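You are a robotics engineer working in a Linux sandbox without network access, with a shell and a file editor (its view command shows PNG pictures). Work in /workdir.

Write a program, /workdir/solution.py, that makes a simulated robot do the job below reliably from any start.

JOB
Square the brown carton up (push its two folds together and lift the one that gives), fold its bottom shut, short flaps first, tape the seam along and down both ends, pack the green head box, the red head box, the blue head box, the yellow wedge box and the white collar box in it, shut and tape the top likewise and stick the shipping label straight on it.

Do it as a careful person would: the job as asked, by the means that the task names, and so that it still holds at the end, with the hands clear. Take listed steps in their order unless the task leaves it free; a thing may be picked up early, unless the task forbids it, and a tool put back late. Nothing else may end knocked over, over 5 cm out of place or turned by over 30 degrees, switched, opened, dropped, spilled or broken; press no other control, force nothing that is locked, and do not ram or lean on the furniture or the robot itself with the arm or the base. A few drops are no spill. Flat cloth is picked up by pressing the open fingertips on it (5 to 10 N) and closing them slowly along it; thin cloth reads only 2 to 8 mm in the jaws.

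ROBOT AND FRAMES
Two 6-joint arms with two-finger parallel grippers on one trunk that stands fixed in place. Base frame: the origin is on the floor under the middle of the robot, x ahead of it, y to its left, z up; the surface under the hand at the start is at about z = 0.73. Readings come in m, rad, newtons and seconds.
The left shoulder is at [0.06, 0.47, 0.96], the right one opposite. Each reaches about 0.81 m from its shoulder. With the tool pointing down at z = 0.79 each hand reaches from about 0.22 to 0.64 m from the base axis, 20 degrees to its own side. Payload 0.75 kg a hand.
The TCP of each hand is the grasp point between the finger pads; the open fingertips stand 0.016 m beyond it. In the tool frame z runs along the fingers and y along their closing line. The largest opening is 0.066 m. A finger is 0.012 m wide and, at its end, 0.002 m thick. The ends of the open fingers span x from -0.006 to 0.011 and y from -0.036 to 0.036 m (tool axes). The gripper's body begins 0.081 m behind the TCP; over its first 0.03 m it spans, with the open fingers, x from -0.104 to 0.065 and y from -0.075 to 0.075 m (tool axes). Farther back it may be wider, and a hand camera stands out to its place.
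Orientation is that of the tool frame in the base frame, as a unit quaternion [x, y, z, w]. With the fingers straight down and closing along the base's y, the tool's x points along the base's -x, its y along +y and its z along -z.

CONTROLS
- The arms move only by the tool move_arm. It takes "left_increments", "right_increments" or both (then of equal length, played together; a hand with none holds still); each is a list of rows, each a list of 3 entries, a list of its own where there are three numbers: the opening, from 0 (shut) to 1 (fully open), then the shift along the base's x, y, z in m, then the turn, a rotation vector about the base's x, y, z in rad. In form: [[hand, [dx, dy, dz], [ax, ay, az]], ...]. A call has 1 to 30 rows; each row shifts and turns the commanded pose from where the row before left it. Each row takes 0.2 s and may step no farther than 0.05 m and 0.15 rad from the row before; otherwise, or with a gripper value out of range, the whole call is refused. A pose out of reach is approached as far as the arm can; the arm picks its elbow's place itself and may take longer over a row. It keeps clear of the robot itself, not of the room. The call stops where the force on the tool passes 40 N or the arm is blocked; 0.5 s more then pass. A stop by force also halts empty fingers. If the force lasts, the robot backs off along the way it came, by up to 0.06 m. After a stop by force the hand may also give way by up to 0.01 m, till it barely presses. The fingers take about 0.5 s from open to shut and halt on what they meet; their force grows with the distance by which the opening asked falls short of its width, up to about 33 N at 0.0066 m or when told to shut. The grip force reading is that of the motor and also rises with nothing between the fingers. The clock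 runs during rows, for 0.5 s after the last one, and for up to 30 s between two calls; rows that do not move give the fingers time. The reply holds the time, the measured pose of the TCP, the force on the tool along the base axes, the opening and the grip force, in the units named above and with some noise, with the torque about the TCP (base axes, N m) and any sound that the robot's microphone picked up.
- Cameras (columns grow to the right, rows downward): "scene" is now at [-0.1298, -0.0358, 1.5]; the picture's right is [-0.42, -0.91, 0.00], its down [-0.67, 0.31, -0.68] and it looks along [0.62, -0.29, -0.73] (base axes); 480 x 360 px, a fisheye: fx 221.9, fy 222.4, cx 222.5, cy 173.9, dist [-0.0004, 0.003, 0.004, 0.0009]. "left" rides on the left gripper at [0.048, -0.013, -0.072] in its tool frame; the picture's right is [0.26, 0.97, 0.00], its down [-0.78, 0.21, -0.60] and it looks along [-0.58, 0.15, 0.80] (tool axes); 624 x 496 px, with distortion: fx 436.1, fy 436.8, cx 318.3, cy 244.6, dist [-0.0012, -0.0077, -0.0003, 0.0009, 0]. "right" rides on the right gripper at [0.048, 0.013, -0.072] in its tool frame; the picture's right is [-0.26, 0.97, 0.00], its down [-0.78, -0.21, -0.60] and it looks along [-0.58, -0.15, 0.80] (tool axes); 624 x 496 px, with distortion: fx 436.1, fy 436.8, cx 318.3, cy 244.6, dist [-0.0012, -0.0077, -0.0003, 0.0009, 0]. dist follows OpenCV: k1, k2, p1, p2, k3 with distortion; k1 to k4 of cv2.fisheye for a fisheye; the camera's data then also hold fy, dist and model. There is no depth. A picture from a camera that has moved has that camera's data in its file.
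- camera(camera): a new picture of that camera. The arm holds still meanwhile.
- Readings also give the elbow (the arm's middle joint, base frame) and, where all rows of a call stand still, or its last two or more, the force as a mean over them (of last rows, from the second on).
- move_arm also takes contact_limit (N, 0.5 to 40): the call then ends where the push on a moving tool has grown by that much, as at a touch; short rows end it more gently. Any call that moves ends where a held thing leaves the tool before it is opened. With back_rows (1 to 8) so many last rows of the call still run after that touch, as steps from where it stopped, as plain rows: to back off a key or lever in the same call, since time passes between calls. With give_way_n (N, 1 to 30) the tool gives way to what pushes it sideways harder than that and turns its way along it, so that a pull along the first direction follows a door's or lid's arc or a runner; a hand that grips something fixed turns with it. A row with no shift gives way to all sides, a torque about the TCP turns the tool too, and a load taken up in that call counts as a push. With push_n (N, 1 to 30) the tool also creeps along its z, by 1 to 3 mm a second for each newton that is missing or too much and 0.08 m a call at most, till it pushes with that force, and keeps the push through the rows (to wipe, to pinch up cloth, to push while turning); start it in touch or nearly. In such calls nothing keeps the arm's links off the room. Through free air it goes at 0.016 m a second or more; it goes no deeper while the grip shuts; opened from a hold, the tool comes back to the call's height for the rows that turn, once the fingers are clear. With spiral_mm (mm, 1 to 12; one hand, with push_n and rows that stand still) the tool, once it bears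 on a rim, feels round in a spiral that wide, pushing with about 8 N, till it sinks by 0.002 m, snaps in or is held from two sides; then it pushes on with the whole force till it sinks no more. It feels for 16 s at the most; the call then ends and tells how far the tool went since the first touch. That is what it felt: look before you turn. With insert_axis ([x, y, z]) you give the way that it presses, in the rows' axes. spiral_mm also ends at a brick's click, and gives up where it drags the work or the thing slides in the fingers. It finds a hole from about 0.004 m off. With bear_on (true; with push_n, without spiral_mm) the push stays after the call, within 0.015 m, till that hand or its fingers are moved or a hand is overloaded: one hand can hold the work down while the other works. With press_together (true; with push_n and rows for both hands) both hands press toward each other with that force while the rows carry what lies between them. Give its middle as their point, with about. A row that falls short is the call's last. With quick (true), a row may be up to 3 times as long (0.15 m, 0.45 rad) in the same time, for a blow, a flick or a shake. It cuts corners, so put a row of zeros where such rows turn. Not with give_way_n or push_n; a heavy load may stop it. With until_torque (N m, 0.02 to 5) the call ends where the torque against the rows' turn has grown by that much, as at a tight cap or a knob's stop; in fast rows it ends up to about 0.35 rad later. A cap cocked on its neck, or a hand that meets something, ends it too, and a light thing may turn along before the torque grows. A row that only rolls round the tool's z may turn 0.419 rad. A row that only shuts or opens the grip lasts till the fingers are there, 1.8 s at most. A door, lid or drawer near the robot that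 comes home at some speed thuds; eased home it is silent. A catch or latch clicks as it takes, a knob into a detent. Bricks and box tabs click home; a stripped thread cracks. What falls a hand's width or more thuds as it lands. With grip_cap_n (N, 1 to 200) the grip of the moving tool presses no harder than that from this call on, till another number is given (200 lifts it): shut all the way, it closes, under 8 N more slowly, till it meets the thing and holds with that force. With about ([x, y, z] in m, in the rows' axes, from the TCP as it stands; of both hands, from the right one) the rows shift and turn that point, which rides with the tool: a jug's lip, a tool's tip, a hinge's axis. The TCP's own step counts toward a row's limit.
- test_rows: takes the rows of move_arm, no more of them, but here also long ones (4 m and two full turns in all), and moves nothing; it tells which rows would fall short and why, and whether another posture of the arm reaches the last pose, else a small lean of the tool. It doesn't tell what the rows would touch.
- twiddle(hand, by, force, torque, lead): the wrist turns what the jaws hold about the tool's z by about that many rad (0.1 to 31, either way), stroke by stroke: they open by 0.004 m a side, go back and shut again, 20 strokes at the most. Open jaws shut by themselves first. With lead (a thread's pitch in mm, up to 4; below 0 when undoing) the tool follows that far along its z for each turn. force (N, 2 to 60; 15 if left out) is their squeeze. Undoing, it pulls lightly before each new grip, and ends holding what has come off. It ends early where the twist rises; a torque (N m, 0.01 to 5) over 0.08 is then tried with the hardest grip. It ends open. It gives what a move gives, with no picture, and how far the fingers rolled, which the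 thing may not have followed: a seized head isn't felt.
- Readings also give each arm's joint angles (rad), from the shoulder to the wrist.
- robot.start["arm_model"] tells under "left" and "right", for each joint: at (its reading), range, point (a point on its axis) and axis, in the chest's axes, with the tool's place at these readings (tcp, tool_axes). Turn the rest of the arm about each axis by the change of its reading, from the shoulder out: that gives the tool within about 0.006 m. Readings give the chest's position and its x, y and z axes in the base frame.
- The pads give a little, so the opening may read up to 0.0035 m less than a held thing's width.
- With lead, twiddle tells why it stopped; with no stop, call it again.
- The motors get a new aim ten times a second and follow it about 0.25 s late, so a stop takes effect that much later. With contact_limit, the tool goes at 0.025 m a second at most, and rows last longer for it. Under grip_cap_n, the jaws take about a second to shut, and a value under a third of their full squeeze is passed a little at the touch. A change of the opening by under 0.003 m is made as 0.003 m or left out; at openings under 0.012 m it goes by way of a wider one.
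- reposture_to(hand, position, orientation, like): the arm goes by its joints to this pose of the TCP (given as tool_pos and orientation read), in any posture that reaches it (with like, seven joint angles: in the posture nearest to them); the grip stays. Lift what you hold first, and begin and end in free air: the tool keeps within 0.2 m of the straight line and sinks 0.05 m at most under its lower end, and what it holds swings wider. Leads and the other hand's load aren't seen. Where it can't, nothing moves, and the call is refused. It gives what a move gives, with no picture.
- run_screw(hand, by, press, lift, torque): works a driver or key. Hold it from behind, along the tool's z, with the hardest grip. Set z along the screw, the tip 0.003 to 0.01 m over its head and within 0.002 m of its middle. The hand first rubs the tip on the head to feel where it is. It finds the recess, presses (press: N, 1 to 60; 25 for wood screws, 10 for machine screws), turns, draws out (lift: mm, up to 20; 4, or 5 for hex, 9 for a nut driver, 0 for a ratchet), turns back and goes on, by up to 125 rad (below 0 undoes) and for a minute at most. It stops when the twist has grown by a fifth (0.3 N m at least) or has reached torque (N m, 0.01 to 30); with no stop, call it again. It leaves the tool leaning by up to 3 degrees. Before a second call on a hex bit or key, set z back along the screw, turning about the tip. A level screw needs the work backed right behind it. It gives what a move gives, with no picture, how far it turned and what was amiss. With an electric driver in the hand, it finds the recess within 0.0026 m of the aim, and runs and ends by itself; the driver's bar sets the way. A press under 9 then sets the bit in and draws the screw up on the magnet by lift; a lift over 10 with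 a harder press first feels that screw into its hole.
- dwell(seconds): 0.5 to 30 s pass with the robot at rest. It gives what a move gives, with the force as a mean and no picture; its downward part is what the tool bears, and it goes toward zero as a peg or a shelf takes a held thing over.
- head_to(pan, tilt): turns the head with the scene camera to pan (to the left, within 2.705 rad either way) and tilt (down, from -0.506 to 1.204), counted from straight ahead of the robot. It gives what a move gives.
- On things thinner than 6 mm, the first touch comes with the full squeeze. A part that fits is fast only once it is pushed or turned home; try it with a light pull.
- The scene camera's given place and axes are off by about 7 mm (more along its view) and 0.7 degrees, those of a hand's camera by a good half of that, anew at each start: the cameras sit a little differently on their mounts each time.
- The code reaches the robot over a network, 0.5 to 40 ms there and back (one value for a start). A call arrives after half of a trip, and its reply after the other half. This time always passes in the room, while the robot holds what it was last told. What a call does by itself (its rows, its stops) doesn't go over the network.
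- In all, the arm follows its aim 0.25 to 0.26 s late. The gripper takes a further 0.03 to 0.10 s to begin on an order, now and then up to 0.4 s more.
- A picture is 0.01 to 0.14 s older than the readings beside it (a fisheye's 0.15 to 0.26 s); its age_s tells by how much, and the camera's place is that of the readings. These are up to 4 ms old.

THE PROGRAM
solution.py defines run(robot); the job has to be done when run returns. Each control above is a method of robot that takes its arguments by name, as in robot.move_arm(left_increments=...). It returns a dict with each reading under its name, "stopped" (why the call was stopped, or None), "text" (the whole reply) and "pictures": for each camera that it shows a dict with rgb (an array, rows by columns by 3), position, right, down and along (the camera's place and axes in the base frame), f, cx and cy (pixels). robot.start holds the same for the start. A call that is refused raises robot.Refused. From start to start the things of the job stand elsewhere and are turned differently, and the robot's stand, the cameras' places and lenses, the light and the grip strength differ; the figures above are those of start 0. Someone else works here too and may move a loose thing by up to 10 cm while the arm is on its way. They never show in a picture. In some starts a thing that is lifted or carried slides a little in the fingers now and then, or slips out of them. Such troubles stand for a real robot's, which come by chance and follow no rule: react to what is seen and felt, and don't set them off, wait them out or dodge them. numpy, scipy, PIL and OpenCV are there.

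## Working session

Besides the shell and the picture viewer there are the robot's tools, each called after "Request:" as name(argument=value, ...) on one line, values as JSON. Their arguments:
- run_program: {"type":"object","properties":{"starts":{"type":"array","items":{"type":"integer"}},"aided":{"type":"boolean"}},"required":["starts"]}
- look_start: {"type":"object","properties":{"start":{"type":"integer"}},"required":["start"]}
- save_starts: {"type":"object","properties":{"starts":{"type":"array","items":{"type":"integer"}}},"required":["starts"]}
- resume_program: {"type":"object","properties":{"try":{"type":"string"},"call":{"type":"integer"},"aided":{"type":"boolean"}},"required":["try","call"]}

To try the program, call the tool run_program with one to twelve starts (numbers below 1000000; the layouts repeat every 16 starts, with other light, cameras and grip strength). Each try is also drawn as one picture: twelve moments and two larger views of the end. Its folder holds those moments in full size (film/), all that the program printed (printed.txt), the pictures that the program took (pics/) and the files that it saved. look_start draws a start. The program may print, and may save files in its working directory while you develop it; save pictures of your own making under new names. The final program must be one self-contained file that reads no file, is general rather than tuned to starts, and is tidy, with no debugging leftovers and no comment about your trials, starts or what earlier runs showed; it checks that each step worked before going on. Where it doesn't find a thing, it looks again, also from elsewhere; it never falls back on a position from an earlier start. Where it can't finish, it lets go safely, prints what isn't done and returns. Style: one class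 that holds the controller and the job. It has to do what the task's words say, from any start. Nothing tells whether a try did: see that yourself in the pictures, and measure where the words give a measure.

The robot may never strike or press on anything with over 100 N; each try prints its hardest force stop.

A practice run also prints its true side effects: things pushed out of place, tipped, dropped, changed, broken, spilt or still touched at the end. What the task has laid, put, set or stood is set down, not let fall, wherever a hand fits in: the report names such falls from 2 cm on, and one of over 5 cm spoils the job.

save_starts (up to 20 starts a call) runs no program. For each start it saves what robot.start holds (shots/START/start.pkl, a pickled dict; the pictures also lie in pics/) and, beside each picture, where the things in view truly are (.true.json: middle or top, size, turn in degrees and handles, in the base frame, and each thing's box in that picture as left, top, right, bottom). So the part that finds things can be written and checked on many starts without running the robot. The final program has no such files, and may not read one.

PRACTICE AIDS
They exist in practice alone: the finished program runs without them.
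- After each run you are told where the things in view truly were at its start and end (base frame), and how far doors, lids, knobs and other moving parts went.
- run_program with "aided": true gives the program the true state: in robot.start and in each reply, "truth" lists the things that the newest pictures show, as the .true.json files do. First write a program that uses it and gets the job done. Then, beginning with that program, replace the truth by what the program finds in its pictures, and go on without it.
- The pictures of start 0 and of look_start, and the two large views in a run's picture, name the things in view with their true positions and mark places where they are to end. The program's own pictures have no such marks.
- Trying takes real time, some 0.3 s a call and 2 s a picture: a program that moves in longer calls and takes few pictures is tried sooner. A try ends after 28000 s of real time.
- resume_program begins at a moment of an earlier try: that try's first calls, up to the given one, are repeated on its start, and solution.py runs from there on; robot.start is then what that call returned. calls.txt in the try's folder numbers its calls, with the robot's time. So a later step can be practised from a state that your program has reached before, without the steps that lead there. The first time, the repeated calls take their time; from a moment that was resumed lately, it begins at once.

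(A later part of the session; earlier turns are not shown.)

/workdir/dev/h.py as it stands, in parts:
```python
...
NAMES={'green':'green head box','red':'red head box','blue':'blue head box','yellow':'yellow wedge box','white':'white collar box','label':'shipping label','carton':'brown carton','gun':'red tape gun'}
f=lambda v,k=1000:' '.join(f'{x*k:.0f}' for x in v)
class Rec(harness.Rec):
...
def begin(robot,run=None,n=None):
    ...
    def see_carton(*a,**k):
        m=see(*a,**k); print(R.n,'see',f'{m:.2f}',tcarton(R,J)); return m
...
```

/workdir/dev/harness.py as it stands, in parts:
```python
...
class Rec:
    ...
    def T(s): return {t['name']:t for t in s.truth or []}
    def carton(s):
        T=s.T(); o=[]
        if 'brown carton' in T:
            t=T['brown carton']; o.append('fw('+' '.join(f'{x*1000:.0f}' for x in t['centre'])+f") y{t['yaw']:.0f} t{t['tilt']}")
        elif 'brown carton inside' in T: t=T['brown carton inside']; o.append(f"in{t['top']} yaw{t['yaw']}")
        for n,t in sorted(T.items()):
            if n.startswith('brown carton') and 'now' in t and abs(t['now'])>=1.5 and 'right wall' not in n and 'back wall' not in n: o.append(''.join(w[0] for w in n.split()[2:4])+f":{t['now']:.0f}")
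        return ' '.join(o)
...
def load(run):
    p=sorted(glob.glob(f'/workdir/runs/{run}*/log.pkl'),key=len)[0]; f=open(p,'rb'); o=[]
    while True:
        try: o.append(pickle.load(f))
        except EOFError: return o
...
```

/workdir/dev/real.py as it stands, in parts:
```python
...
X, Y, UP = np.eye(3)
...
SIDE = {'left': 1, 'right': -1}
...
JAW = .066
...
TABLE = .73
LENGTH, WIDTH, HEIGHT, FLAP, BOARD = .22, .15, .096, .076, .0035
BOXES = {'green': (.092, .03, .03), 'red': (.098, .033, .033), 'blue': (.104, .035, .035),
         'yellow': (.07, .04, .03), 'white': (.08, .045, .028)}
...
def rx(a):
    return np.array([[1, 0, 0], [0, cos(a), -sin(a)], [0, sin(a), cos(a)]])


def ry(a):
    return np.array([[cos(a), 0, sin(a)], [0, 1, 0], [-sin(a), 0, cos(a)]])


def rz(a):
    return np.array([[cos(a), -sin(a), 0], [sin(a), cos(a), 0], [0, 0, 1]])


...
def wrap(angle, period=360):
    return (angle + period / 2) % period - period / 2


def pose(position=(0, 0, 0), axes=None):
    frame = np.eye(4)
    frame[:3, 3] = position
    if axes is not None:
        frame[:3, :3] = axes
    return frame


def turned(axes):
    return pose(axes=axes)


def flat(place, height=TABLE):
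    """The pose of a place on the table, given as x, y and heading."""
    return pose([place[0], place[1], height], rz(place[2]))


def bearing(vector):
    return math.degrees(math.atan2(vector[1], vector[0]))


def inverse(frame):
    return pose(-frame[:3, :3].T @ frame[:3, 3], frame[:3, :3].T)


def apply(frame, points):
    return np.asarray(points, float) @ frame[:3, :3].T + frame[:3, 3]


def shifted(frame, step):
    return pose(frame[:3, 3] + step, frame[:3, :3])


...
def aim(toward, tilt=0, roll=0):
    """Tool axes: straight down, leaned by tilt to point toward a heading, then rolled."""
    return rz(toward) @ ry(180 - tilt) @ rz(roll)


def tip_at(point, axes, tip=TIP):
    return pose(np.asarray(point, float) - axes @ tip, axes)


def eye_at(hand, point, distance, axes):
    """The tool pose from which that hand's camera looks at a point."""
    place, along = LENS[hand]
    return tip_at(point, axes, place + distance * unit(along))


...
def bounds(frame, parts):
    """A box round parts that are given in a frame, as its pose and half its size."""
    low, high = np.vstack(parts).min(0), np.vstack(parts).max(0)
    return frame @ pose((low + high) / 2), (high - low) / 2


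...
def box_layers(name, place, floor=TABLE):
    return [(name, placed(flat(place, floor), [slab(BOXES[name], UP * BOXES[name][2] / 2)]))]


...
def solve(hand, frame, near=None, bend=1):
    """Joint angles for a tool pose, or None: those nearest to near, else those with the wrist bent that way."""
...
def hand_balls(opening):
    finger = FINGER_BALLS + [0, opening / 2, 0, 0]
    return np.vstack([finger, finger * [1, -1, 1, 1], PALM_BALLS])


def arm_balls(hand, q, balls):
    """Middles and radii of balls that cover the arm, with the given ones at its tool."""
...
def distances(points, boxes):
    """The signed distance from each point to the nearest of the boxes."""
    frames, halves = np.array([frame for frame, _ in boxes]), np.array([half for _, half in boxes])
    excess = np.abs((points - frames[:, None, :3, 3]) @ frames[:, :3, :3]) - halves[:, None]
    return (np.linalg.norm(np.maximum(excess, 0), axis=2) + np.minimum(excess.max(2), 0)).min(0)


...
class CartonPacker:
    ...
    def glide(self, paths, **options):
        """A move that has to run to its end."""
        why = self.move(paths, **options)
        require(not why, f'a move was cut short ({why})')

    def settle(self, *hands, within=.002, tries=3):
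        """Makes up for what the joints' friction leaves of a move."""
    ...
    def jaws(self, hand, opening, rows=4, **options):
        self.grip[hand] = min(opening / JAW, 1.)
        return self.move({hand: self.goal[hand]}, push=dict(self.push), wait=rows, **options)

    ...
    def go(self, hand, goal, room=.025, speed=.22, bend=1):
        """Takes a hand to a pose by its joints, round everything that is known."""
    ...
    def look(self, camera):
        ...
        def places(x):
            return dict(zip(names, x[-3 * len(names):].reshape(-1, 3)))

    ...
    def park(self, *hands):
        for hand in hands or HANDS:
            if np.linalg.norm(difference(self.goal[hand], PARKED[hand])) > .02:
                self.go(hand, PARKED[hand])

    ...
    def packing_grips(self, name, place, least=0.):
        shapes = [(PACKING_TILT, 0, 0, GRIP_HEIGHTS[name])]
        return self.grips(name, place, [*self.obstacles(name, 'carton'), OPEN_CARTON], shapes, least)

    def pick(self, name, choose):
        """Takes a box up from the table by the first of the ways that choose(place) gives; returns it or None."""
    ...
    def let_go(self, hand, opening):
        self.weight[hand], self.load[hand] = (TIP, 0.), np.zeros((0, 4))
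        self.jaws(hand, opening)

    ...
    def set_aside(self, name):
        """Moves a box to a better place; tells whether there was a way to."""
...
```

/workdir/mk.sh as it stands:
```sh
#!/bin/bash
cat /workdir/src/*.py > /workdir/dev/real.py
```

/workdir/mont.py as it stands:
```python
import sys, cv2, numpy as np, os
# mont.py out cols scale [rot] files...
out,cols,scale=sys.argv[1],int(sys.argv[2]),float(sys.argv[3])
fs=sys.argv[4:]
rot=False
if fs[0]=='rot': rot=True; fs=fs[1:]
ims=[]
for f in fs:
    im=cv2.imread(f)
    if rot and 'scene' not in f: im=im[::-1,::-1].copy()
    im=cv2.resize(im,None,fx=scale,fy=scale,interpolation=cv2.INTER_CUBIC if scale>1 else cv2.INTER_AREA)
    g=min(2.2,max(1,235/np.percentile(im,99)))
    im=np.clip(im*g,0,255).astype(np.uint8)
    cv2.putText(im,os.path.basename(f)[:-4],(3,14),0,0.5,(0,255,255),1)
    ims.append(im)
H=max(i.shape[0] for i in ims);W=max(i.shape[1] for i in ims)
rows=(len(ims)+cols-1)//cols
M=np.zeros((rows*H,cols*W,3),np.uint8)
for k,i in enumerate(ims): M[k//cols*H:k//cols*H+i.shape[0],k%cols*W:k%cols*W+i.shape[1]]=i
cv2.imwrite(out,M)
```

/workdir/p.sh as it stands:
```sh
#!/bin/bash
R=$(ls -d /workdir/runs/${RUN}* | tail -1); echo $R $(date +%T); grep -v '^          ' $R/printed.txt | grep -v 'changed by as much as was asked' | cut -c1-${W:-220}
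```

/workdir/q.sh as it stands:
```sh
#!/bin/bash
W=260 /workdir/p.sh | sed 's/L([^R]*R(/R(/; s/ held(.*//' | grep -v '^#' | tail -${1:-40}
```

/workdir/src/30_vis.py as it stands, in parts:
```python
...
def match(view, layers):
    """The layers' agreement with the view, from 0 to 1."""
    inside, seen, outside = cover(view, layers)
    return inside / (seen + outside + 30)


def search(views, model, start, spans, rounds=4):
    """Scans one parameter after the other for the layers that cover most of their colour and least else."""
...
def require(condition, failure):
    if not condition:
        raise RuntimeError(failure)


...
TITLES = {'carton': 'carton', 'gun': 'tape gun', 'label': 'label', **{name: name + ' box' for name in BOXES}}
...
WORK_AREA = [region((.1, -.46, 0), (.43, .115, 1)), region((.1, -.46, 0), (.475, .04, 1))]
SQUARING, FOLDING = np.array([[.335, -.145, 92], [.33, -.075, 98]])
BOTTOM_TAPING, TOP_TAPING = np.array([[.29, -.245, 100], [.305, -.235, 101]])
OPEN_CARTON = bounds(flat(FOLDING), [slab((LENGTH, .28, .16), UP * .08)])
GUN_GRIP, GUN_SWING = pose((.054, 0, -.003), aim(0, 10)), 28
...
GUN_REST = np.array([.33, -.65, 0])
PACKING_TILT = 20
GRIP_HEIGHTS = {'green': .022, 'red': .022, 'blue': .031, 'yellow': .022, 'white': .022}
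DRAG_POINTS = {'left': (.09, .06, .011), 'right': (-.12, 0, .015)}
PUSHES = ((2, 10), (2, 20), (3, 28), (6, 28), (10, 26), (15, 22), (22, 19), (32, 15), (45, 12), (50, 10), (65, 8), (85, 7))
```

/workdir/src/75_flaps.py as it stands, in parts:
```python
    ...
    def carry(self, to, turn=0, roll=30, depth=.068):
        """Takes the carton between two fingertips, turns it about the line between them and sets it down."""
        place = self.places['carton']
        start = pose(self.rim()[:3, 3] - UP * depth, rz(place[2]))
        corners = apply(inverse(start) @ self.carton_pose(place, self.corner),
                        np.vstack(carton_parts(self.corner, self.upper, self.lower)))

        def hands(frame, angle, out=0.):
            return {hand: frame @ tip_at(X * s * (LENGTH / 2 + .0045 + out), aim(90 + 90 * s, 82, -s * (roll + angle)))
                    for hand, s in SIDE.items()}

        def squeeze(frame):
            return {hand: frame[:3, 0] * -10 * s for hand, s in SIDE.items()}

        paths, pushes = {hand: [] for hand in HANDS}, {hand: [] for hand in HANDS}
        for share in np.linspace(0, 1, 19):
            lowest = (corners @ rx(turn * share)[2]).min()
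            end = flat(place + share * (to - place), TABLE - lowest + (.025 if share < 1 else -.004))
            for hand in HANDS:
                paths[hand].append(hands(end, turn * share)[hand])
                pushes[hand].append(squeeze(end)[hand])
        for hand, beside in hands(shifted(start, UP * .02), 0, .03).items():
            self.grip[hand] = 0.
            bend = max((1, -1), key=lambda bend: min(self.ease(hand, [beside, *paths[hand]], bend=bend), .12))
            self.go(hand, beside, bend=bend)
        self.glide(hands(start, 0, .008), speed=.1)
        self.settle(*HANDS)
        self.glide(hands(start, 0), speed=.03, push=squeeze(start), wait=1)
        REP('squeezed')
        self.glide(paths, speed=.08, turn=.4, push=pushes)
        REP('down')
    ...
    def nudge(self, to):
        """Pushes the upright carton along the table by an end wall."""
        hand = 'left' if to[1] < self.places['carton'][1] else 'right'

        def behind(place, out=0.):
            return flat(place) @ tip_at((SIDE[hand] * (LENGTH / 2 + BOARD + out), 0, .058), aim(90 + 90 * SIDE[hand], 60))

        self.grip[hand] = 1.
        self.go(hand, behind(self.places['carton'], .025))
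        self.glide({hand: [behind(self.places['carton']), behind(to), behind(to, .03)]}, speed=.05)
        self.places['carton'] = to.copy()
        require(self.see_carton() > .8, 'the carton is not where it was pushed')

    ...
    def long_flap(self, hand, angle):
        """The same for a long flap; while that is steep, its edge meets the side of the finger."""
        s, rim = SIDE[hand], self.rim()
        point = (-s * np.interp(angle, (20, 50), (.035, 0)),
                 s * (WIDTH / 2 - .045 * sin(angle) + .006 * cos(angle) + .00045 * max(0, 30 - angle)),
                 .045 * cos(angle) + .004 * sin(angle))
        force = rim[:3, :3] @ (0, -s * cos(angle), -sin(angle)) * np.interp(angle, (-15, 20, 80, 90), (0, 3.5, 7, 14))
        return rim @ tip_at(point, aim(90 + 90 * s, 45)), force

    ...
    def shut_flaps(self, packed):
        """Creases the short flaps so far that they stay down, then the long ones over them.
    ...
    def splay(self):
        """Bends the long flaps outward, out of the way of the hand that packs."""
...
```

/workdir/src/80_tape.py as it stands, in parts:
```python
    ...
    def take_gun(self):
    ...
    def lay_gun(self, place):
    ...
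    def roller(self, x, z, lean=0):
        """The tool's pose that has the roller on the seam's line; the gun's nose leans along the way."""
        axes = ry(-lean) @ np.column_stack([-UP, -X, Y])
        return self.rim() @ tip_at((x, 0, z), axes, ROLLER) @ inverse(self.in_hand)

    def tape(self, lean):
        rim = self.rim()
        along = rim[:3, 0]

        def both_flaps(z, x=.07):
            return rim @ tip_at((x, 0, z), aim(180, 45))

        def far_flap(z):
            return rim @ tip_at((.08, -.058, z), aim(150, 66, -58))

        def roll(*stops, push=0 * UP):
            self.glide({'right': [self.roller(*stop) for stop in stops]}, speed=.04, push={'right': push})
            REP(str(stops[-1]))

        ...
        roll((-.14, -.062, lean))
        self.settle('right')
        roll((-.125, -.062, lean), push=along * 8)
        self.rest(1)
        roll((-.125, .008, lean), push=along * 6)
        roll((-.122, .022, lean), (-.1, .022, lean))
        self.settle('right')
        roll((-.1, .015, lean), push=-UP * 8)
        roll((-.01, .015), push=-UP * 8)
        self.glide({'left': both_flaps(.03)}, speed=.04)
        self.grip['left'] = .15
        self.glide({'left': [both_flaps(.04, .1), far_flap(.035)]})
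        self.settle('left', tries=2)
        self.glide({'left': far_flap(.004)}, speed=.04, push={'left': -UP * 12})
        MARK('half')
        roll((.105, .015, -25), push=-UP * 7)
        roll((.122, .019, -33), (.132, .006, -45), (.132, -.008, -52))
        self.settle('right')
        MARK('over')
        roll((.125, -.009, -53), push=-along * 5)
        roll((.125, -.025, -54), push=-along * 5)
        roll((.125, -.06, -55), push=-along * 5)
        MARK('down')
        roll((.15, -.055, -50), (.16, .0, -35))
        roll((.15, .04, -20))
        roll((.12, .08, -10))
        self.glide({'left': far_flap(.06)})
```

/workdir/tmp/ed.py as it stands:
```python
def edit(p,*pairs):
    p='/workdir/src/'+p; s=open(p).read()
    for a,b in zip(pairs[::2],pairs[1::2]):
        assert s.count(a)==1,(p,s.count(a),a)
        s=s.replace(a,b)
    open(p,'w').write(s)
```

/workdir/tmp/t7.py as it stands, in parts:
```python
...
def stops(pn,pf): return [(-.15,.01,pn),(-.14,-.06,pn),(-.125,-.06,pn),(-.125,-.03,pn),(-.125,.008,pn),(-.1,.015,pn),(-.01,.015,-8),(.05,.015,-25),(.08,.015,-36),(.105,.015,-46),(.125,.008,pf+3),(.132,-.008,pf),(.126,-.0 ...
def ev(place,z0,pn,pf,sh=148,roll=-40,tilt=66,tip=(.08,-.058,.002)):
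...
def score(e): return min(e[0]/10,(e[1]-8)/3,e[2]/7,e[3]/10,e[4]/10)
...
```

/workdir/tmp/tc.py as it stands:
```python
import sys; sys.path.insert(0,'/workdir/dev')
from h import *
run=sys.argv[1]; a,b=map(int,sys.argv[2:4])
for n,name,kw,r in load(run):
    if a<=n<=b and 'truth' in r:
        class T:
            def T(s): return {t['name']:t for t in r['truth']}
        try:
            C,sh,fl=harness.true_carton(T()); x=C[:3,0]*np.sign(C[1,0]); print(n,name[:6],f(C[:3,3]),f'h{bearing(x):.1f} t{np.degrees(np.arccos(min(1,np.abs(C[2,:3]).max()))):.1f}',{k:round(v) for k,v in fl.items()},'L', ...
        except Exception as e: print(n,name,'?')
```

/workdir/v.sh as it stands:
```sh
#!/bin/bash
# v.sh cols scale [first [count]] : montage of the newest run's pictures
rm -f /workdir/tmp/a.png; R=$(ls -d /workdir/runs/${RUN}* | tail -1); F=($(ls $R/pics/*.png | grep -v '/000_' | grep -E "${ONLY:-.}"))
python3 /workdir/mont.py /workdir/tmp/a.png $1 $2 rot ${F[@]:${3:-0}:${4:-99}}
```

```bash
cd /workdir/tmp; cat > e1.py <<'E'
from ed import edit
edit('80_tape.py',
"return rim @ tip_at((.08, -.058, z), aim(150, 66, -58))","return rim @ tip_at((.088, -.056, z), aim(148, 58, -65))",
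"""        def roll(*stops, push=0 * UP):
            self.glide({'right': [self.roller(*stop) for stop in stops]}, speed=.04, push={'right': push})
""","""        def roll(*stops, push=0 * UP, speed=.04):
            self.glide({'right': [self.roller(*stop) for stop in stops]}, speed=speed, push={'right': push})
""",
"""        roll((-.01, .015), push=-UP * 8)""","""        roll((-.01, .015, -8), push=-UP * 8)""",
"""        roll((.105, .015, -25), push=-UP * 7)
        roll((.122, .019, -33), (.132, .006, -45), (.132, -.008, -52))
        self.settle('right')
        MARK('over')
        roll((.125, -.009, -53), push=-along * 5)
        roll((.125, -.025, -54), push=-along * 5)
        roll((.125, -.06, -55), push=-along * 5)
        MARK('down')
        roll((.15, -.055, -50), (.16, .0, -35))
        roll((.15, .04, -20))
        roll((.12, .08, -10))
        self.glide({'left': far_flap(.06)})
""","""        roll((.05, .015, -25), (.08, .015, -36), (.105, .015, -46), push=-UP * 7)
        roll((.122, .014, -50), (.13, .002, -53), (.13, -.008, -54))
        self.settle('right')
        roll((.125, -.009, -54), push=-along * 9)
        roll((.125, -.058, -55), push=-along * 9, speed=.03)
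        MARK('down')
        roll((.15, -.05, -45), (.15, .04, -20), (.12, .13, -10), speed=.05)
        self.glide({'left': far_flap(.06)})
        self.upper[:] = 90
""","def tape(self, lean):","def tape(self, lean=-7):")
edit('30_vis.py',
"""SQUARING, FOLDING = np.array([[.335, -.145, 92], [.33, -.075, 98]])
BOTTOM_TAPING, TOP_TAPING = np.array([[.29, -.245, 100], [.305, -.235, 101]])
OPEN_CARTON = bounds(flat(FOLDING),""","""SQUARING, FOLDING, BOTTOM_TAPING = np.array([[.335, -.145, 92], [.33, -.075, 98], [.29, -.245, 100]])
PACKING, TOP_TAPING = np.array([[.305, -.075, 95], [.325, -.22, 103.5]])
OPEN_CARTON = bounds(flat(PACKING),""",
"DRAG_POINTS =","""# Where each box goes: how far from the seam, how it leans as it is let down, and how high it lies.
LANES = {'green': (.052, 20, 0), 'red': (-.0505, -20, 0), 'blue': (0, 0, 0),
         'yellow': (.049, 8, .03), 'white': (-.045, -6, .033)}
DRAG_POINTS =""")
edit('75_flaps.py',
"""        hand = 'left' if to[1] < self.places['carton'][1] else 'right'

        def behind(place, out=0.):
            return flat(place) @ tip_at((SIDE[hand] * (LENGTH / 2 + BOARD + out), 0, .058), aim(90 + 90 * SIDE[hand], 60))

        self.grip[hand] = 1.
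        self.go(hand, behind(self.places['carton'], .025))
        self.glide({hand: [behind(self.places['carton']), behind(to), behind(to, .03)]}, speed=.05)
        self.places['carton'] = to.copy()
""","""        place = self.places['carton']
        hand, shift = 'left' if to[1] < place[1] else 'right', to - place
        s = SIDE[hand]

        def behind(place, out=0.):
            return flat(place) @ tip_at((s * (LENGTH / 2 + out), 0, .05), aim(90 + 90 * s, 60))

        swerve = np.clip(wrap(bearing(shift) - (place[2] + to[2]) / 2, 180), -4, 4)
        track = [place]
        for share in np.linspace(0, 1, 11)[1:]:
            heading = place[2] + shift[2] * share + 6 * swerve * share * (1 - share)
            step = rz((heading + track[-1][2]) / 2)[:2, 0] * -s * np.hypot(*shift[:2]) / 10
            track.append(np.r_[track[-1][:2] + step, heading])
        self.grip[hand] = 1.
        self.go(hand, behind(place, .03))
        self.settle(hand, within=.003, tries=2)
        self.glide({hand: [behind(place) for place in track]}, speed=.05, push={hand: flat(to)[:3, 0] * -s * 5})
        self.settle(hand, within=.004, tries=1)
        self.glide({hand: behind(track[-1], .03)}, speed=.1)
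        self.places['carton'] = track[-1]
""")
E
python3 e1.py; cat > ../src/85_pack.py <<'E'

    # Packing.

    def stowing(self, hand, name):
        """The poses by which a hand takes a box down into the carton."""
        lane, lean, under = LANES[name]
        rim, side = self.rim(), np.sign(lean)
        edge = side * BOXES[name][1] / 2
        end = (rim @ pose((.01, lane - edge, under + .005 - HEIGHT), rx(lean))
               @ pose((0, edge, GRIP_HEIGHTS[name]), aim(90 + 90 * SIDE[hand], PACKING_TILT)))

        def over(height, tilt):
            return shifted(end, UP * (TABLE + height - end[2, 3]) - rim[:3, 1] * side * .015) @ turned(ry(-tilt))

        return [over(.205, 12), over(.13, 4), over(.08 + under, 0), shifted(end, UP * .012), end]

    def see_packed(self, hand, name):
        """Tells whether a box lies in its lane."""
        def model(place):
            return box_layers(name, place, TABLE + .007 + under)

        (lane, _, under), view = LANES[name], self.look(hand)
        place = np.r_[apply(self.rim(), (.01, lane, 0))[:2], self.places['carton'][2]]
        place = search([view], model, place, (.012, .012, 9), 3)
        print('#packed', name, round(match(view, model(place)), 2), (apply(inverse(self.rim()), [*place[:2], 0])[:2] * 1000).round())
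        return match(view, model(place)) > .5

    def pack(self, name):
        way = self.pick(name, lambda place: self.packing_grips(name, place))
        if way is None:
            require(self.set_aside(name), f'the {TITLES[name]} cannot be reached')
            way = self.pick(name, lambda place: self.packing_grips(name, place))
        hand = way[0]
        del self.places[name]
        above, *entry, end = self.stowing(hand, name)
        self.go(hand, above, room=.015)
        self.settle(hand, within=.003, tries=2)
        self.glide({hand: entry}, speed=.1)
        self.settle(hand, tries=2)
        REP('low')
        self.glide({hand: shifted(end, -UP * .002)}, speed=.04)
        self.let_go(hand, BOXES[name][1] + .008)
        REP('open')
        self.glide({hand: [shifted(end, UP * .04), entry[0], above]}, speed=.1)
        self.jaws(hand, JAW, 1)
        return self.see_packed(hand, name)
E
cd ..; ./mk.sh; cat > dev/x.py <<'E'
from h import *
def boxes(R,J):
    for k in BOXES:
        t=R.T().get(NAMES[k])
        if t and t['centre'][0]<.42 and abs(t['centre'][1]+.075)<.12: print('    ',k,f(apply(inverse(J.rim()),t['centre'])),round(wrap(t['yaw']-J.places['carton'][2],180)),t['tilt'])
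def run(robot):
    R,J,mark,rep=begin(robot,'071_start1',241)
    J.tape(); mark('taped')
    J.lay_gun(GUN_REST); J.grip['left']=1; J.park(); J.see_carton()
    W=J.rim()
    J.go('left',eye_at('left',apply(W,(.11,0,-.02)),.2,W[:3,:3]@aim(180,25))); J.look('left')
    J.go('right',eye_at('right',apply(W,(-.11,0,-.02)),.2,W[:3,:3]@aim(0,25))); J.look('right'); mark('end')
    J.carry(PACKING,-180,195); mark('flipped')
    J.splay(); mark('splayed')
    if 'Dry' in str(robot): J.see_packed=lambda *a:True
    for k in BOXES: J.pack(k); J.look('scene'); boxes(R,J); mark(k)
    J.see_carton()
    J.shut_flaps(True); mark('shut')
    J.nudge(TOP_TAPING); mark('nudged')
    J.take_gun(); mark('gun')
    J.tape(); mark('taped')
E
python3 dev/dr.py
```

```text
dry ok 390.20000000000044

tight shut_flaps:1416/start_long_flaps:1396/reach_flaps:1374 left 0.07 [ 79.  31.  95.  26.   9. -26.]
tight shut_flaps:1416/start_long_flaps:1397/bend:1380 left 0.1 [ 77.  29.  94.  28.  11. -28.]
```

```bash
cd /workdir/tmp; python3 - <<'E'
from ed import edit
edit('75_flaps.py',"return rim @ tip_at(point, aim(90 + 90 * s, 45)), force","return rim @ tip_at(point, aim(90 + 90 * s, np.interp(angle, (-60, 10), (32, 45)))), force")
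E
cd ..; ./mk.sh; python3 dev/dr.py
```

```text
dry ok 390.6000000000004
```

Request:
resume_program(try="071_start1", call=241, aided=true)

```text
start 1: the program ran to its end; ended at 499 s after 42 calls; force stops 0; side effects: none; picture: runs/075_start1/film.png
truly, at the start (base frame, m): brown carton middle [0.399, -0.112, 0.732], turned -81.0 degrees; green head box middle [0.565, 0.11, 0.745], turned -137.0 degrees; brown carton inside top [0.357, -0.118, 0.808], turned -81.0 degrees; red head box middle [0.257, 0.096, 0.746], turned 177.0 degrees; blue head box middle [0.283, 0.256, 0.747], turned -116.0 degrees; yellow wedge box middle [0.432, 0.091, 0.745], turned -81.0 degrees; white collar box middle [0.49, 0.265, 0.744], turned -105.0 degrees; shipping label middle [0.575, -0.041, 0.805], turned -110.0 degrees; brown carton back wall middle [0.423, -0.26, 0.741], turned to 178.0 degrees (shut 90.0, open 0.0); brown carton back bottom flap middle [0.338, -0.273, 0.741], turned to 0.0 degrees (shut 90.0, open 0.0); brown carton front bottom flap middle [0.314, -0.125, 0.732], turned to 0.0 degrees (shut 90.0, open 0.0); brown carton left wall middle [0.393, -0.077, 0.738], turned to 2.0 degrees (shut 90.0, open 0.0); brown carton left bottom flap middle [0.312, -0.09, 0.738], turned to 0.0 degrees (shut 90.0, open 0.0); brown carton back top flap middle [0.508, -0.246, 0.741], turned to 0.0 degrees (shut 90.0, open 0.0); brown carton front top flap middle [0.484, -0.098, 0.732], turned to 0.0 degrees (shut 90.0, open 0.0); brown carton left top flap middle [0.475, -0.064, 0.738], turned to 0.0 degrees (shut 90.0, open 0.0)
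truly, at the end (base frame, m): brown carton middle [0.198, -0.245, 0.854], turned -79.0 degrees; green head box middle [0.551, 0.11, 0.745], turned 150.0 degrees; brown carton inside top [0.273, -0.229, 0.896], turned -79.0 degrees; blue head box middle [0.283, 0.256, 0.747], turned -116.0 degrees; yellow wedge box middle [0.448, 0.16, 0.745], turned -120.0 degrees; white collar box middle [0.49, 0.265, 0.744], turned -105.0 degrees; shipping label middle [0.575, -0.041, 0.805], turned -110.0 degrees; brown carton left wall middle [0.251, -0.123, 0.854], turned to 87.4 degrees (shut 90.0, open 0.0); brown carton left bottom flap middle [0.257, -0.16, 0.895], turned to 95.4 degrees (shut 90.0, open 0.0); brown carton left top flap middle [0.251, -0.123, 0.772], turned to 0.0 degrees (shut 90.0, open 0.0); brown carton right wall middle [0.296, -0.342, 0.854], turned to 87.4 degrees (shut 90.0, open 0.0); brown carton right bottom flap middle [0.29, -0.305, 0.894], turned to 96.4 degrees (shut 90.0, open 0.0); brown carton front bottom flap middle [0.235, -0.237, 0.902], turned to 90.3 degrees (shut 90.0, open 0.0); brown carton back bottom flap middle [0.312, -0.228, 0.902], turned to 90.4 degrees (shut 90.0, open 0.0); brown carton back wall middle [0.349, -0.22, 0.854], turned to 92.6 degrees (shut 90.0, open 0.0); brown carton right top flap middle [0.296, -0.342, 0.772], turned to -0.0 degrees (shut 90.0, open 0.0)
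truly, parts that move: brown carton back wall turns from 90 (shut) to 0 (open) degrees: 178 at the start, 92.6 to 178 on the way, 92.6 at the end; brown carton back bottom flap turns from 90 (shut) to 0 (open) degrees: 0 at the start, 0 to 90.5 on the way, 90.4 at the end; brown carton front bottom flap turns from 90 (shut) to 0 (open) degrees: 0 at the start, 0 to 90.5 on the way, 90.3 at the end; brown carton left wall turns from 90 (shut) to 0 (open) degrees: 2 at the start, 2 to 87.4 on the way, 87.4 at the end; brown carton left bottom flap turns from 90 (shut) to 0 (open) degrees: 0 at the start, 0 to 95.6 on the way, 95.4 at the end; brown carton back top flap turns from 90 (shut) to 0 (open) degrees: 0 at the start, 0 to 1.6 on the way, 1.4 at the end; brown carton front top flap turns from 90 (shut) to 0 (open) degrees: 0 at the start, 0 to 1.3 on the way, 1 at the end; brown carton left top flap turns from 90 (shut) to 0 (open) degrees: 0 at the start, 0 to 0 on the way, 0 at the end
3) F(-2 4 19) w6 R(276 0 969) e(6 -6 -2) F(-1 6 -2) w24 | roller(129 5 -72) psi-49 ax(6 100 -2) est-true(-14 -5 16) held(45 -4 -8 a0 -36 8)
== down @267 t=452.2 real=151
   [268] heard snap
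268 (0.12, 0.13, -10) L(334 -144 909) e(1 3 3) F(-2 5 20) w6 R(292 -123 1203) e(-1 0 -7) F(0 1 -6) w22 | roller(122 4 120) psi-10 ax(2 100 0) est-true(-4 1 3) held(45 -1 -5 a-1 -38 2)
== taped @269 t=460.0 real=172
273 laid L(333 -145 963) e(0 1 1) F(0 -1 -2) w9 R(389 -651 741) e(5 -1 2) F(2 0 0) w22 | roller(-500 -205 -145) psi-83 ax(-2 -2 100) est-true(1 21 -76) held(44 -1 -3 a-1 -12 -1)
278 see 0.95 true(198 -168 854 h0 c90 t0) t[? ? ? ?] err(75 -64 0 h101) est c94 [90 90 90 90]
== end @282 t=492.6 real=251
   [283] left hand  SHORT row 28 (row 28: the arm would meet the robot's body; short by 0.012 m and 0.035 rad)
FAILED RuntimeError('the left hand was stopped on its way (left hand out of reach, approached as far as the arm can)') ['run:13', 'carry:1306', 'go:809', 'send:827', 'require:562']
                                                                                                                                                                                                                                                                                                                                                                                                                                                                                                                                                                                                                                                                                                                                                                                                                                                                                                                                                                                                                                                                                                                                                                                                                                                                                                                                                                                                                                                                                                                                                            .
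```

```bash
cd /workdir; ./q.sh 30; ./v.sh 2 1
```

```text
/workdir/runs/075_start1 16:16:25
245 see gun roller(-155 -6 13) psi-7 ax(-2 100 -2) est-true(1 2 -1)
== gun seen @245 t=412.9 real=34
249 (-0.14, -0.062, -7) R(343 -388 1023) e(3 1 5) F(0 -0 -2) w22 | roller(-137 -6 -56) psi-7 ax(-2 100 -2) est-true(-1 2 -1)
252 (-0.125, -0.062, -7) R(334 -367 1018) e(-4 7 -0) F(-1 -6 -6) w24 | roller(-127 2 -62) psi-11 ax(-3 100 0) est-true(17 3 1)
254 (-0.125, 0.008, -7) R(332 -362 1088) e(-5 10 0) F(0 -2 -6) w24 | roller(-123 3 8) psi-11 ax(-6 100 0) est-true(18 3 1)
255 (-0.1, 0.022, -7) R(331 -351 1101) e(-2 -2 -1) F(-1 -3 -7) w22 | roller(-108 -5 19) psi-9 ax(-1 100 -3) est-true(7 9 2)
   [257] heard rip
257 (-0.1, 0.015, -7) R(334 -349 1100) e(1 -0 4) F(2 -1 10) w22 | roller(-106 -8 17) psi-9 ax(1 100 -3) est-true(5 4 3)
   [258] heard rip, rip
258 (-0.01, 0.015, -8) R(318 -260 1099) e(2 -3 3) F(1 -4 8) w22 | roller(-15 3 16) psi-9 ax(-0 100 2) est-true(2 -5 2)
== half @261 t=438.4 real=109
   [262] heard rip, rip, rip, rip
262 (0.105, 0.015, -46) R(277 -36 1059) e(0 -2 -3) F(1 -7 -1) w22 | roller(98 11 16) psi-48 ax(2 100 4) est-true(7 -5 -4)
263 (0.13, -0.008, -54) R(269 9 1027) e(-0 -1 4) F(-0 -5 -3) w22 | roller(129 6 -4) psi-54 ax(1 100 -0) est-true(2 -3 -2)
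   [266] heard rip
266 (0.125, -0.009, -54) R(275 1 1017) e(5 -3 -6) F(-1 12 -3) w24 | roller(129 7 -23) psi-49 ax(7 100 -2) est-true(-11 -7 13)
   [267] heard rip
267 (0.125, -0.058, -55) R(276 0 969) e(6 -6 -2) F(-1 6 -2) w24 | roller(129 5 -72) psi-49 ax(6 100 -2) est-true(-14 -5 16)
== down @267 t=452.2 real=151
   [268] heard snap
268 (0.12, 0.13, -10) R(292 -123 1203) e(-1 0 -7) F(0 1 -6) w22 | roller(122 4 120) psi-10 ax(2 100 0) est-true(-4 1 3)
== taped @269 t=460.0 real=172
273 laid R(389 -651 741) e(5 -1 2) F(2 0 0) w22 | roller(-500 -205 -145) psi-83 ax(-2 -2 100) est-true(1 21 -76)
278 see 0.95 true(198 -168 854 h0 c90 t0) t[? ? ? ?] err(75 -64 0 h101) est c94 [90 90 90 90]
== end @282 t=492.6 real=251
   [283] left hand  SHORT row 28 (row 28: the arm would meet the robot's body; short by 0.012 m and 0.035 rad)
FAILED RuntimeError('the left hand was stopped on its way (left hand out of reach, approached as far as the arm can)') ['run:13', 'carry:1306', 'go:809', 'send:827', 'require:562']
```

View /workdir/tmp/a.png

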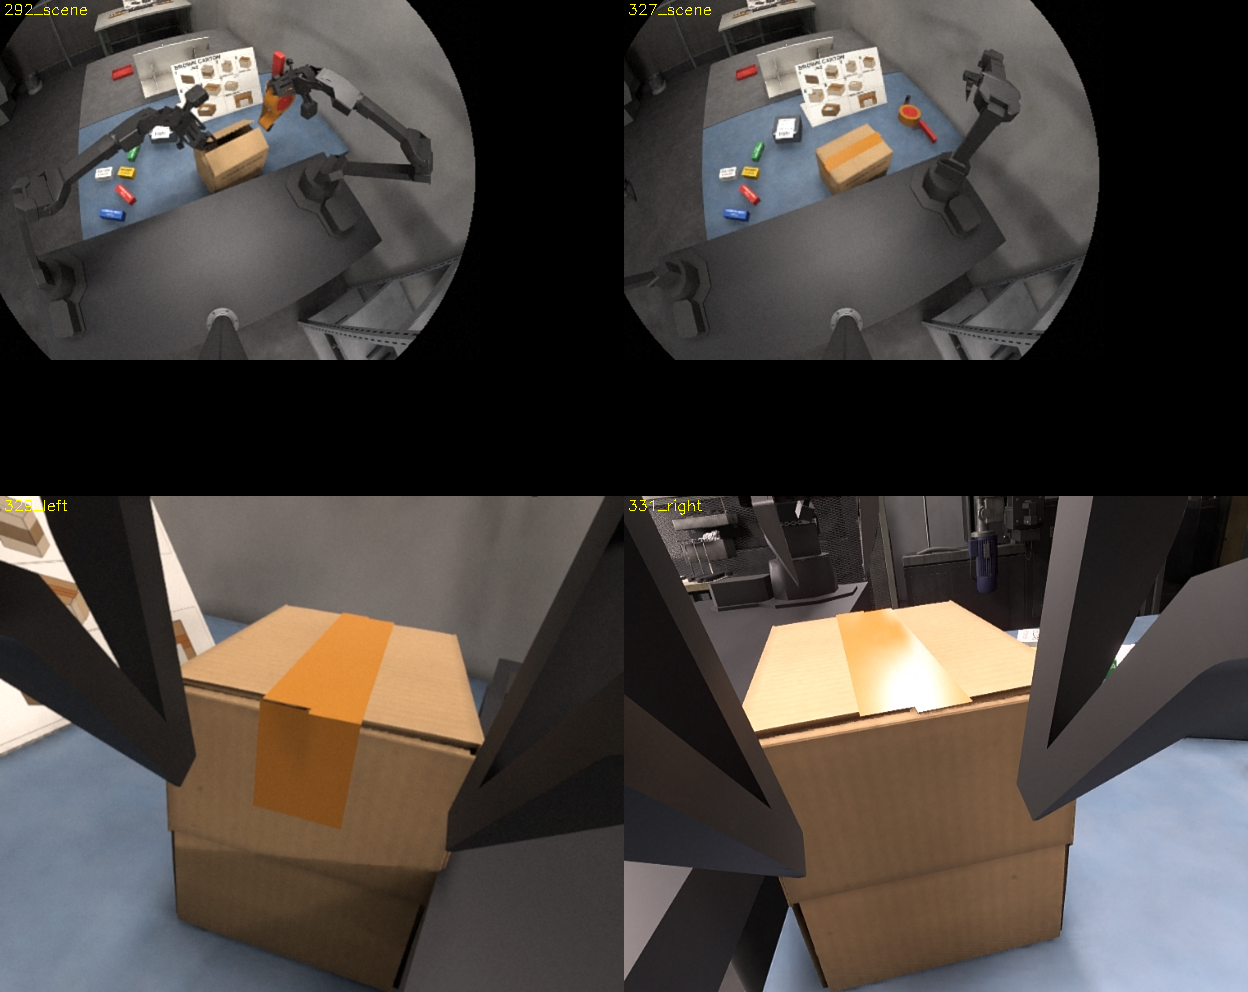

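```bash
cd /workdir; for r in 068 069 070 071 072 075; do echo == $r; grep -E "heard|\(-0\.1[24]" runs/${r}_start1/printed.txt | sed 's/L([^R]*R(/R(/' | head -8 | cut -c1-200; done; grep -n "roller(\|psi\|ψ" -r runs/04[0-9]*/printed.txt | head -0
```

```text
== 068
== 069
248 (-0.14, -0.062, -4) R(359 -373 1022) e(2 0 6) F(0 -1 -2) w22 | roller(-139 -6 -55) psi-4 ax(-2 100 -2) est-true(-0 1 -1) held(50 0 -4 a1 -38 -0)
250 (-0.125, -0.062, -4) R(352 -351 1018) e(-2 7 1) F(-1 -7 -6) w24 | roller(-128 1 -62) psi-8 ax(1 100 -0) est-true(18 2 2) held(49 3 -4 a-3 -38 -6)
   [252] heard rip
252 (-0.125, 0.008, -4) R(351 -349 1088) e(-3 9 1) F(1 -3 -5) w24 | roller(-124 3 8) psi-7 ax(-7 100 0) est-true(17 1 3) held(48 2 -5 a1 -38 -7)
   [254] heard rip
   [255] heard rip, rip
   [259] heard rip, rip, rip
   [269] heard snap
== 070
   [259] heard rip
   [262] heard rip
   [263] heard rip
   [264] heard rip
   [267] heard snap
== 071
249 (-0.14, -0.062, -7) R(342 -385 1050) e(3 -0 5) F(0 -1 -2) w22 | roller(-135 -6 -30) psi-7 ax(-1 100 -2) est-true(-3 1 -28) held(49 -0 -4 a1 -38 -1)
   [251] heard rip
251 (-0.125, -0.062, -7) R(334 -362 1045) e(-3 8 0) F(0 -6 -7) w24 | roller(-126 1 -36) psi-12 ax(-1 100 0) est-true(21 3 -25) held(48 3 -4 a-2 -38 -8)
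   [253] heard rip
253 (-0.125, 0.008, -7) R(330 -356 1115) e(-7 13 0) F(-3 -0 -7) w22 | roller(-93 1 33) psi-3 ax(-1 100 -2) est-true(-3 7 -24) held(46 2 -4 a-1 -39 -0)
   [256] heard snap
== 072
249 (-0.14, -0.062, -7) R(342 -385 1023) e(2 3 5) F(0 1 -1) w22 | roller(-135 -6 -56) psi-7 ax(-2 100 -2) est-true(-0 2 -1) held(49 0 -3 a1 -38 -0)
251 (-0.125, -0.062, -7) R(335 -368 1019) e(-2 5 0) F(0 -6 -6) w24 | roller(-127 1 -61) psi-11 ax(0 100 -0) est-true(16 2 0) held(48 3 -3 a-2 -38 -6)
   [253] heard rip
253 (-0.125, 0.008, -7) R(334 -364 1089) e(-3 9 1) F(1 -0 -7) w24 | roller(-122 -2 9) psi-10 ax(-2 100 -2) est-true(17 6 0) held(49 2 -3 a-2 -39 -6)
   [256] heard rip
   [257] heard rip, rip
   [261] heard rip, rip, rip
   [262] heard rip
== 075
249 (-0.14, -0.062, -7) R(343 -388 1023) e(3 1 5) F(0 -0 -2) w22 | roller(-137 -6 -56) psi-7 ax(-2 100 -2) est-true(-1 2 -1) held(49 0 -4 a1 -38 -0)
252 (-0.125, -0.062, -7) R(334 -367 1018) e(-4 7 -0) F(-1 -6 -6) w24 | roller(-127 2 -62) psi-11 ax(-3 100 0) est-true(17 3 1) held(49 3 -4 a-1 -38 -6)
254 (-0.125, 0.008, -7) R(332 -362 1088) e(-5 10 0) F(0 -2 -6) w24 | roller(-123 3 8) psi-11 ax(-6 100 0) est-true(18 3 1) held(48 2 -4 a-0 -38 -7)
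   [257] heard rip
   [258] heard rip, rip
   [262] heard rip, rip, rip, rip
   [266] heard rip
   [267] heard rip
```

```bash
cd /workdir/tmp; cat > t8.py <<'E'
from t7 import *
def qs(place,z0,pn):
    W=flat(place,z0); o=[]
    for x,z,l in stops(pn,-54)[1:7]+stops(pn,-54)[-4:]:
        T=W@tip_at((x,0,z),ry(-l)@np.column_stack([-UP,-X,Y]),ROLLER)@inverse(H); q=solve('right',T); o.append(np.degrees(q).round())
    return np.array(o)
print(qs(BOTTOM_TAPING,.902,-2)); print(qs(TOP_TAPING,.828,-2))
for z0 in (.902,.828):
  for pn in (-4,-1,2):
    res=sorted(((score(ev((x,y,h),z0,pn,-54,148,-65,58,(.088,-.056,.002))),x,y,h) for x in (.29,.305,.32,.335) for y in (-.265,-.25,-.235,-.22) for h in range(95,109,3)),reverse=True)
    for b in res[:2]: print(z0,pn,np.round(b,3),np.round(ev(b[1:],z0,pn,-54,148,-65,58,(.088,-.056,.002))))
    P=BOTTOM_TAPING if z0>.9 else TOP_TAPING; print('    now',np.round(ev(P,z0,pn,-54,148,-65,58,(.088,-.056,.002))))
E
python3 t8.py; grep -n "the robot's body" -r ../runs/*/printed.txt | cut -c1-200 | head
```

```text
[[  20.  -47.  149.  -20.   28. -158.]
 [  27.  -46.  149.  -30.   30. -144.]
 [  27.  -48.  143.  -26.   36. -150.]
 [  27.  -48.  136.  -22.   43. -154.]
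 [  38.  -46.  134.  -32.   48. -141.]
 [  68.  -27.  123.  -52.   66. -111.]
 [  88.   39.   56.  -65.  105. -135.]
 [  88.   45.   52.  -66.  106. -137.]
 [  88.   44.   58.  -65.  104. -131.]
 [  88.   46.   60.  -64.  102. -128.]]
[[  20.  -25.  153.  -92.    7.  -86.]
 [  25.  -24.  153.  -90.   11.  -85.]
 [  25.  -29.  149.  -51.   14. -124.]
 [  25.  -33.  143.  -31.   21. -145.]
 [  34.  -32.  141.  -41.   26. -131.]
 [  62.  -17.  130.  -60.   48. -101.]
 [  86.   46.   59.  -65.   96. -129.]
 [  87.   52.   52.  -66.   98. -131.]
 [  87.   52.   57.  -65.   96. -127.]
 [  87.   55.   57.  -65.   95. -124.]]
0.902 -4 [  1.904   0.29   -0.235 101.   ] [19. 30. 13. 38. 41. 57.  9.]
0.902 -4 [  1.638   0.29   -0.22  104.   ] [16. 28. 12. 63. 33. 57.  9.]
    now [25. 30. 10. 26. 44. 57.  9.]
0.902 -1 [ 0.803  0.29  -0.235 98.   ] [ 8. 31. 13. 25. 48. 53.  9.]
0.902 -1 [ 0.712  0.305 -0.235 98.   ] [ 7. 27. 11. 16. 55. 49.  9.]
    now [25. 27. -2. 26. 44. 57.  9.]
0.902 2 [  0.203   0.29   -0.22  101.   ] [ 5. 25.  1. 50. 40. 57.  9.]
0.902 2 [ 0.191  0.29  -0.235 98.   ] [ 8. 27.  1. 25. 48. 53.  9.]
    now [ 25.  26. -74.  26.  44.  57.   9.]
0.828 -4 [  2.672   0.29   -0.235 101.   ] [33. 17. 19. 41. 30. 57.  9.]
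0.828 -4 [  2.326   0.29   -0.22  104.   ] [30. 15. 21. 66. 30. 57.  9.]
    now [27. 11. 18. 42. 30. 57.  9.]
0.828 -1 [ 2.104  0.29  -0.235 98.   ] [21. 16. 17. 28. 30. 55.  9.]
0.828 -1 [  1.767   0.29   -0.22  101.   ] [18. 14. 19. 53. 30. 57.  9.]
    now [27.  5.  0. 42. 30. 57.  9.]
0.828 2 [ 0.988  0.29  -0.235 95.   ] [10. 15. 15. 14. 31. 41.  9.]
0.828 2 [ 0.615  0.29  -0.22  98.   ] [ 6. 13. 17. 40. 30. 55.  9.]
    now [  27.    2. -177.   42.   30.   57.    9.]
../runs/006_start0/printed.txt:2:   [74] left hand out of reach, approached as far as the arm can: row 9 (row 9: the arm would meet the robot's body; short by 0.017 m and 0.087 rad)
../runs/006_start12/printed.txt:2:   [74] left hand out of reach, approached as far as the arm can: row 9 (row 9: the arm would meet the robot's body; short by 0.016 m and 0.07 rad)
../runs/058_start4/printed.txt:46:   [124] left hand  SHORT row 27 (row 27: the arm would meet the robot's body; short by 0.035 m and 0.087 rad)
../runs/075_start1/printed.txt:26:   [283] left hand  SHORT row 28 (row 28: the arm would meet the robot's body; short by 0.012 m and 0.035 rad)
```

```bash
cd /workdir/tmp; cat > f2.py <<'E'
from f1 import *
for run,n in (('075',283),('058',124),('006_start0',74),('006_start12',74)):
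    L=load(run); r=[l for l in L if l[0]==n]
    if not r: print(run,[l[0] for l in L][:3]); continue
    r=r[0][3]; q=np.delete(r['left_joint angles'],2); p,rad=arm_balls('left',q,hand_balls(r['left_width'])); d=distances(p,FURNITURE[:2])-rad
    print(run,np.degrees(q).round(),r['left_tool_pos'],[(int(i),(p[i]*1000).round(),round(d[i]*1000)) for i in d.argsort()[:3]])
for place in ((.273,-.232,101),(.29,-.245,100)):
  for roll in (135,150,165,180,195,210): print(place,roll,ev(place,PACKING,-180,roll))
  for roll in (-30,-15,0,15,30): print(place,roll,'+',ev(place,PACKING,180,roll))
E
python3 f2.py; python3 tc.py 075 242 282 | awk 'NR%4==1' | cut -c1-150
```

```text
075 [ 66.  39. 112. 169.  58.  21.] [0.2683, -0.0693, 0.8783] [(18, array([217.,  34., 803.]), 15), (19, array([223.,  46., 838.]), 31), (12, array([187.,   7., 879.]), 31)]
058 [81. 43. 65.  6. 55. 76.] [0.1341, -0.1145, 0.8504] [(0, array([ 130., -116.,  840.]), 4), (4, array([ 130., -120.,  841.]), 5), (1, array([ 132., -107.,  854.]), 14)]
006_start0 [ 87.  41.  87. -97.  59. -47.] [0.2647, -0.0911, 0.9157] [(18, array([148., -47., 858.]), -6), (19, array([146., -42., 895.]), 40), (25, array([  75.,  228., 1146.]), 53)]
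006_start12 [ 87.  41.  87. -97.  59. -47.] [0.2608, -0.0909, 0.915] [(18, array([145., -45., 858.]), -6), (19, array([143., -40., 895.]), 40), (25, array([  73.,  228., 1147.]), 52)]
(0.273, -0.232, 101) 135 (np.float64(-1.6279853377051876), array([ -1., 180.,  24.,  50.,  -8.]), array([ -1., 278.,  14.,  81.,  16.]), 7)
(0.273, -0.232, 101) 150 (np.float64(-0.6349539520995942), array([ -1., 180.,  17.,  50.,  -3.]), array([ -1., 278.,  12.,  81.,  15.]), 7)
(0.273, -0.232, 101) 165 (np.float64(-2.481854600218157), array([ -1., 180.,   3.,  50., -12.]), array([ -1., 279.,  -3.,  81.,  13.]), 7)
(0.273, -0.232, 101) 180 (np.float64(-1.1201002397799475), array([  1., 180.,  -1.,  50.,  -6.]), array([  1., 280.,  -0.,  81.,  15.]), 7)
(0.273, -0.232, 101) 195 (np.float64(-0.9891268287496036), array([  1., 180.,   9.,  50.,  -5.]), array([  1., 280.,  15.,  81.,  13.]), 7)
(0.273, -0.232, 101) 210 (np.float64(-5.132641566298352), array([  1., 180.,   8.,  50., -26.]), array([  1., 281.,  24.,  81.,  15.]), 7)
(0.273, -0.232, 101) -30 + (np.float64(-5.350144758333947), array([ -1., 181.,  19.,  49., -27.]), array([ -1., 279.,  14.,  81., -27.]), -18)
(0.273, -0.232, 101) -15 + (np.float64(-7.101173871078198), array([ -1., 181.,   4.,  49., -36.]), array([ -1., 280.,   6.,  81., -36.]), -18)
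(0.273, -0.232, 101) 0 + (np.float64(-7.698417292724175), array([  1., 180.,   2.,  49., -38.]), array([  1., 280.,   8.,  81., -38.]), -18)
(0.273, -0.232, 101) 15 + (np.float64(-7.101173871078198), array([  1., 180.,   9.,  49., -36.]), array([  1., 281.,  23.,  81., -36.]), -18)
(0.273, -0.232, 101) 30 + (np.float64(-5.350144758333925), array([  1., 180.,   9.,  50., -27.]), array([  1., 280.,  23.,  81., -27.]), -18)
(0.29, -0.245, 100) 135 (np.float64(2.4911599737648475), array([ -1., 160.,  24.,  48.,  12.]), array([ -1., 263.,  13.,  81.,  16.]), 18)
(0.29, -0.245, 100) 150 (np.float64(1.943983326247142), array([ -1., 160.,  14.,  48.,  10.]), array([ -1., 263.,  10.,  81.,  15.]), 18)
(0.29, -0.245, 100) 165 (np.float64(-3.133789115943985), array([ -1., 160.,  -1.,  48.,   9.]), array([  1., 264., -16.,  81.,  13.]), 18)
(0.29, -0.245, 100) 180 (np.float64(-0.22474654364561086), array([  1., 161.,  -1.,  48.,   6.]), array([  1., 265.,  -0.,  81.,  15.]), 18)
(0.29, -0.245, 100) 195 (np.float64(2.6807955709474465), array([  1., 161.,  13.,  48.,  13.]), array([  1., 265.,  15.,  81.,  13.]), 18)
(0.29, -0.245, 100) 210 (np.float64(-0.8033869447083342), array([  1., 161.,  13.,  48.,  -4.]), array([  1., 266.,  24.,  81.,  15.]), 18)
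(0.29, -0.245, 100) -30 + (np.float64(-5.350144758333947), array([ -1., 161.,  19.,  47., -27.]), array([ -1., 268.,  12.,  81., -27.]), -5)
(0.29, -0.245, 100) -15 + (np.float64(-7.101173871078198), array([ -1., 161.,   4.,  47., -36.]), array([  1., 267.,  -5.,  81., -36.]), -5)
(0.29, -0.245, 100) 0 + (np.float64(-7.698417292724219), array([  1., 161.,   5.,  47., -38.]), array([  1., 267.,  10.,  81., -38.]), -5)
(0.29, -0.245, 100) 15 + (np.float64(-7.101173871078198), array([  1., 161.,  14.,  47., -36.]), array([  1., 266.,  23.,  81., -36.]), -5)
(0.29, -0.245, 100) 30 + (np.float64(-5.350144758333925), array([  1., 160.,  14.,  47., -27.]), array([  1., 265.,  23.,  81., -27.]), -5)
242 move_a 294 -243 854 h100.1 t0.1 {'fb': 53, 'ft': 1, 'rb': 97, 'bb': 53, 'bt': 0, 'lb': 95, 'lt': 0} L -0 -2 -1 R 1 -1 -2 
246 move_a 294 -243 854 h100.1 t0.1 {'fb': 53, 'ft': 1, 'rb': 97, 'bb': 53, 'lb': 95, 'lt': 0} L 1 -1 2 R -1 -2 -6 
250 move_a 294 -244 854 h100.0 t0.0 {'fb': 90, 'ft': 1, 'rb': 97, 'bb': 90, 'lb': 95, 'lt': 0} L -1 5 22 R 1 0 -2 
254 move_a 294 -244 854 h100.0 t0.0 {'fb': 90, 'ft': 1, 'rb': 97, 'bb': 90, 'lb': 95, 'lt': 0} L 0 4 20 R 0 -2 -6 
258 move_a 294 -244 854 h99.9 t0.1 {'fb': 90, 'ft': 1, 'rb': 97, 'bb': 90, 'lb': 96, 'lt': 0} L -1 5 22 R 1 -4 8 rip, rip
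262 move_a 296 -244 854 h100.1 t0.2 {'fb': 90, 'rb': 97, 'bb': 90, 'bt': 1, 'lb': 96, 'lt': 0} L -1 5 20 R 1 -7 -1 rip, rip, rip, rip
266 move_a 296 -244 854 h99.9 t0.1 {'fb': 90, 'rb': 97, 'bb': 90, 'bt': 2, 'lb': 96, 'lt': 0} L -2 4 19 R -1 12 -3 rip
270 move_a 290 -238 898 h100.7 t12.9 {'fb': 90, 'bb': 90, 'bt': 1, 'lb': 95, 'lt': 0} L -1 0 -2 R 1 1 -2 
274 move_a 274 -232 854 h101.7 t0.0 {'fb': 90, 'rb': 96, 'bb': 90, 'lb': 95, 'lt': 0} L 1 0 -1 R -1 1 2 
278 camera 198 -168 854 h0.0 t0.0 {} L  R  
282 camera 274 -233 854 h101.7 t0.0 {'fb': 90, 'rb': 96, 'rt': 0, 'bb': 90, 'lb': 95, 'lt': 0} L  R  
```

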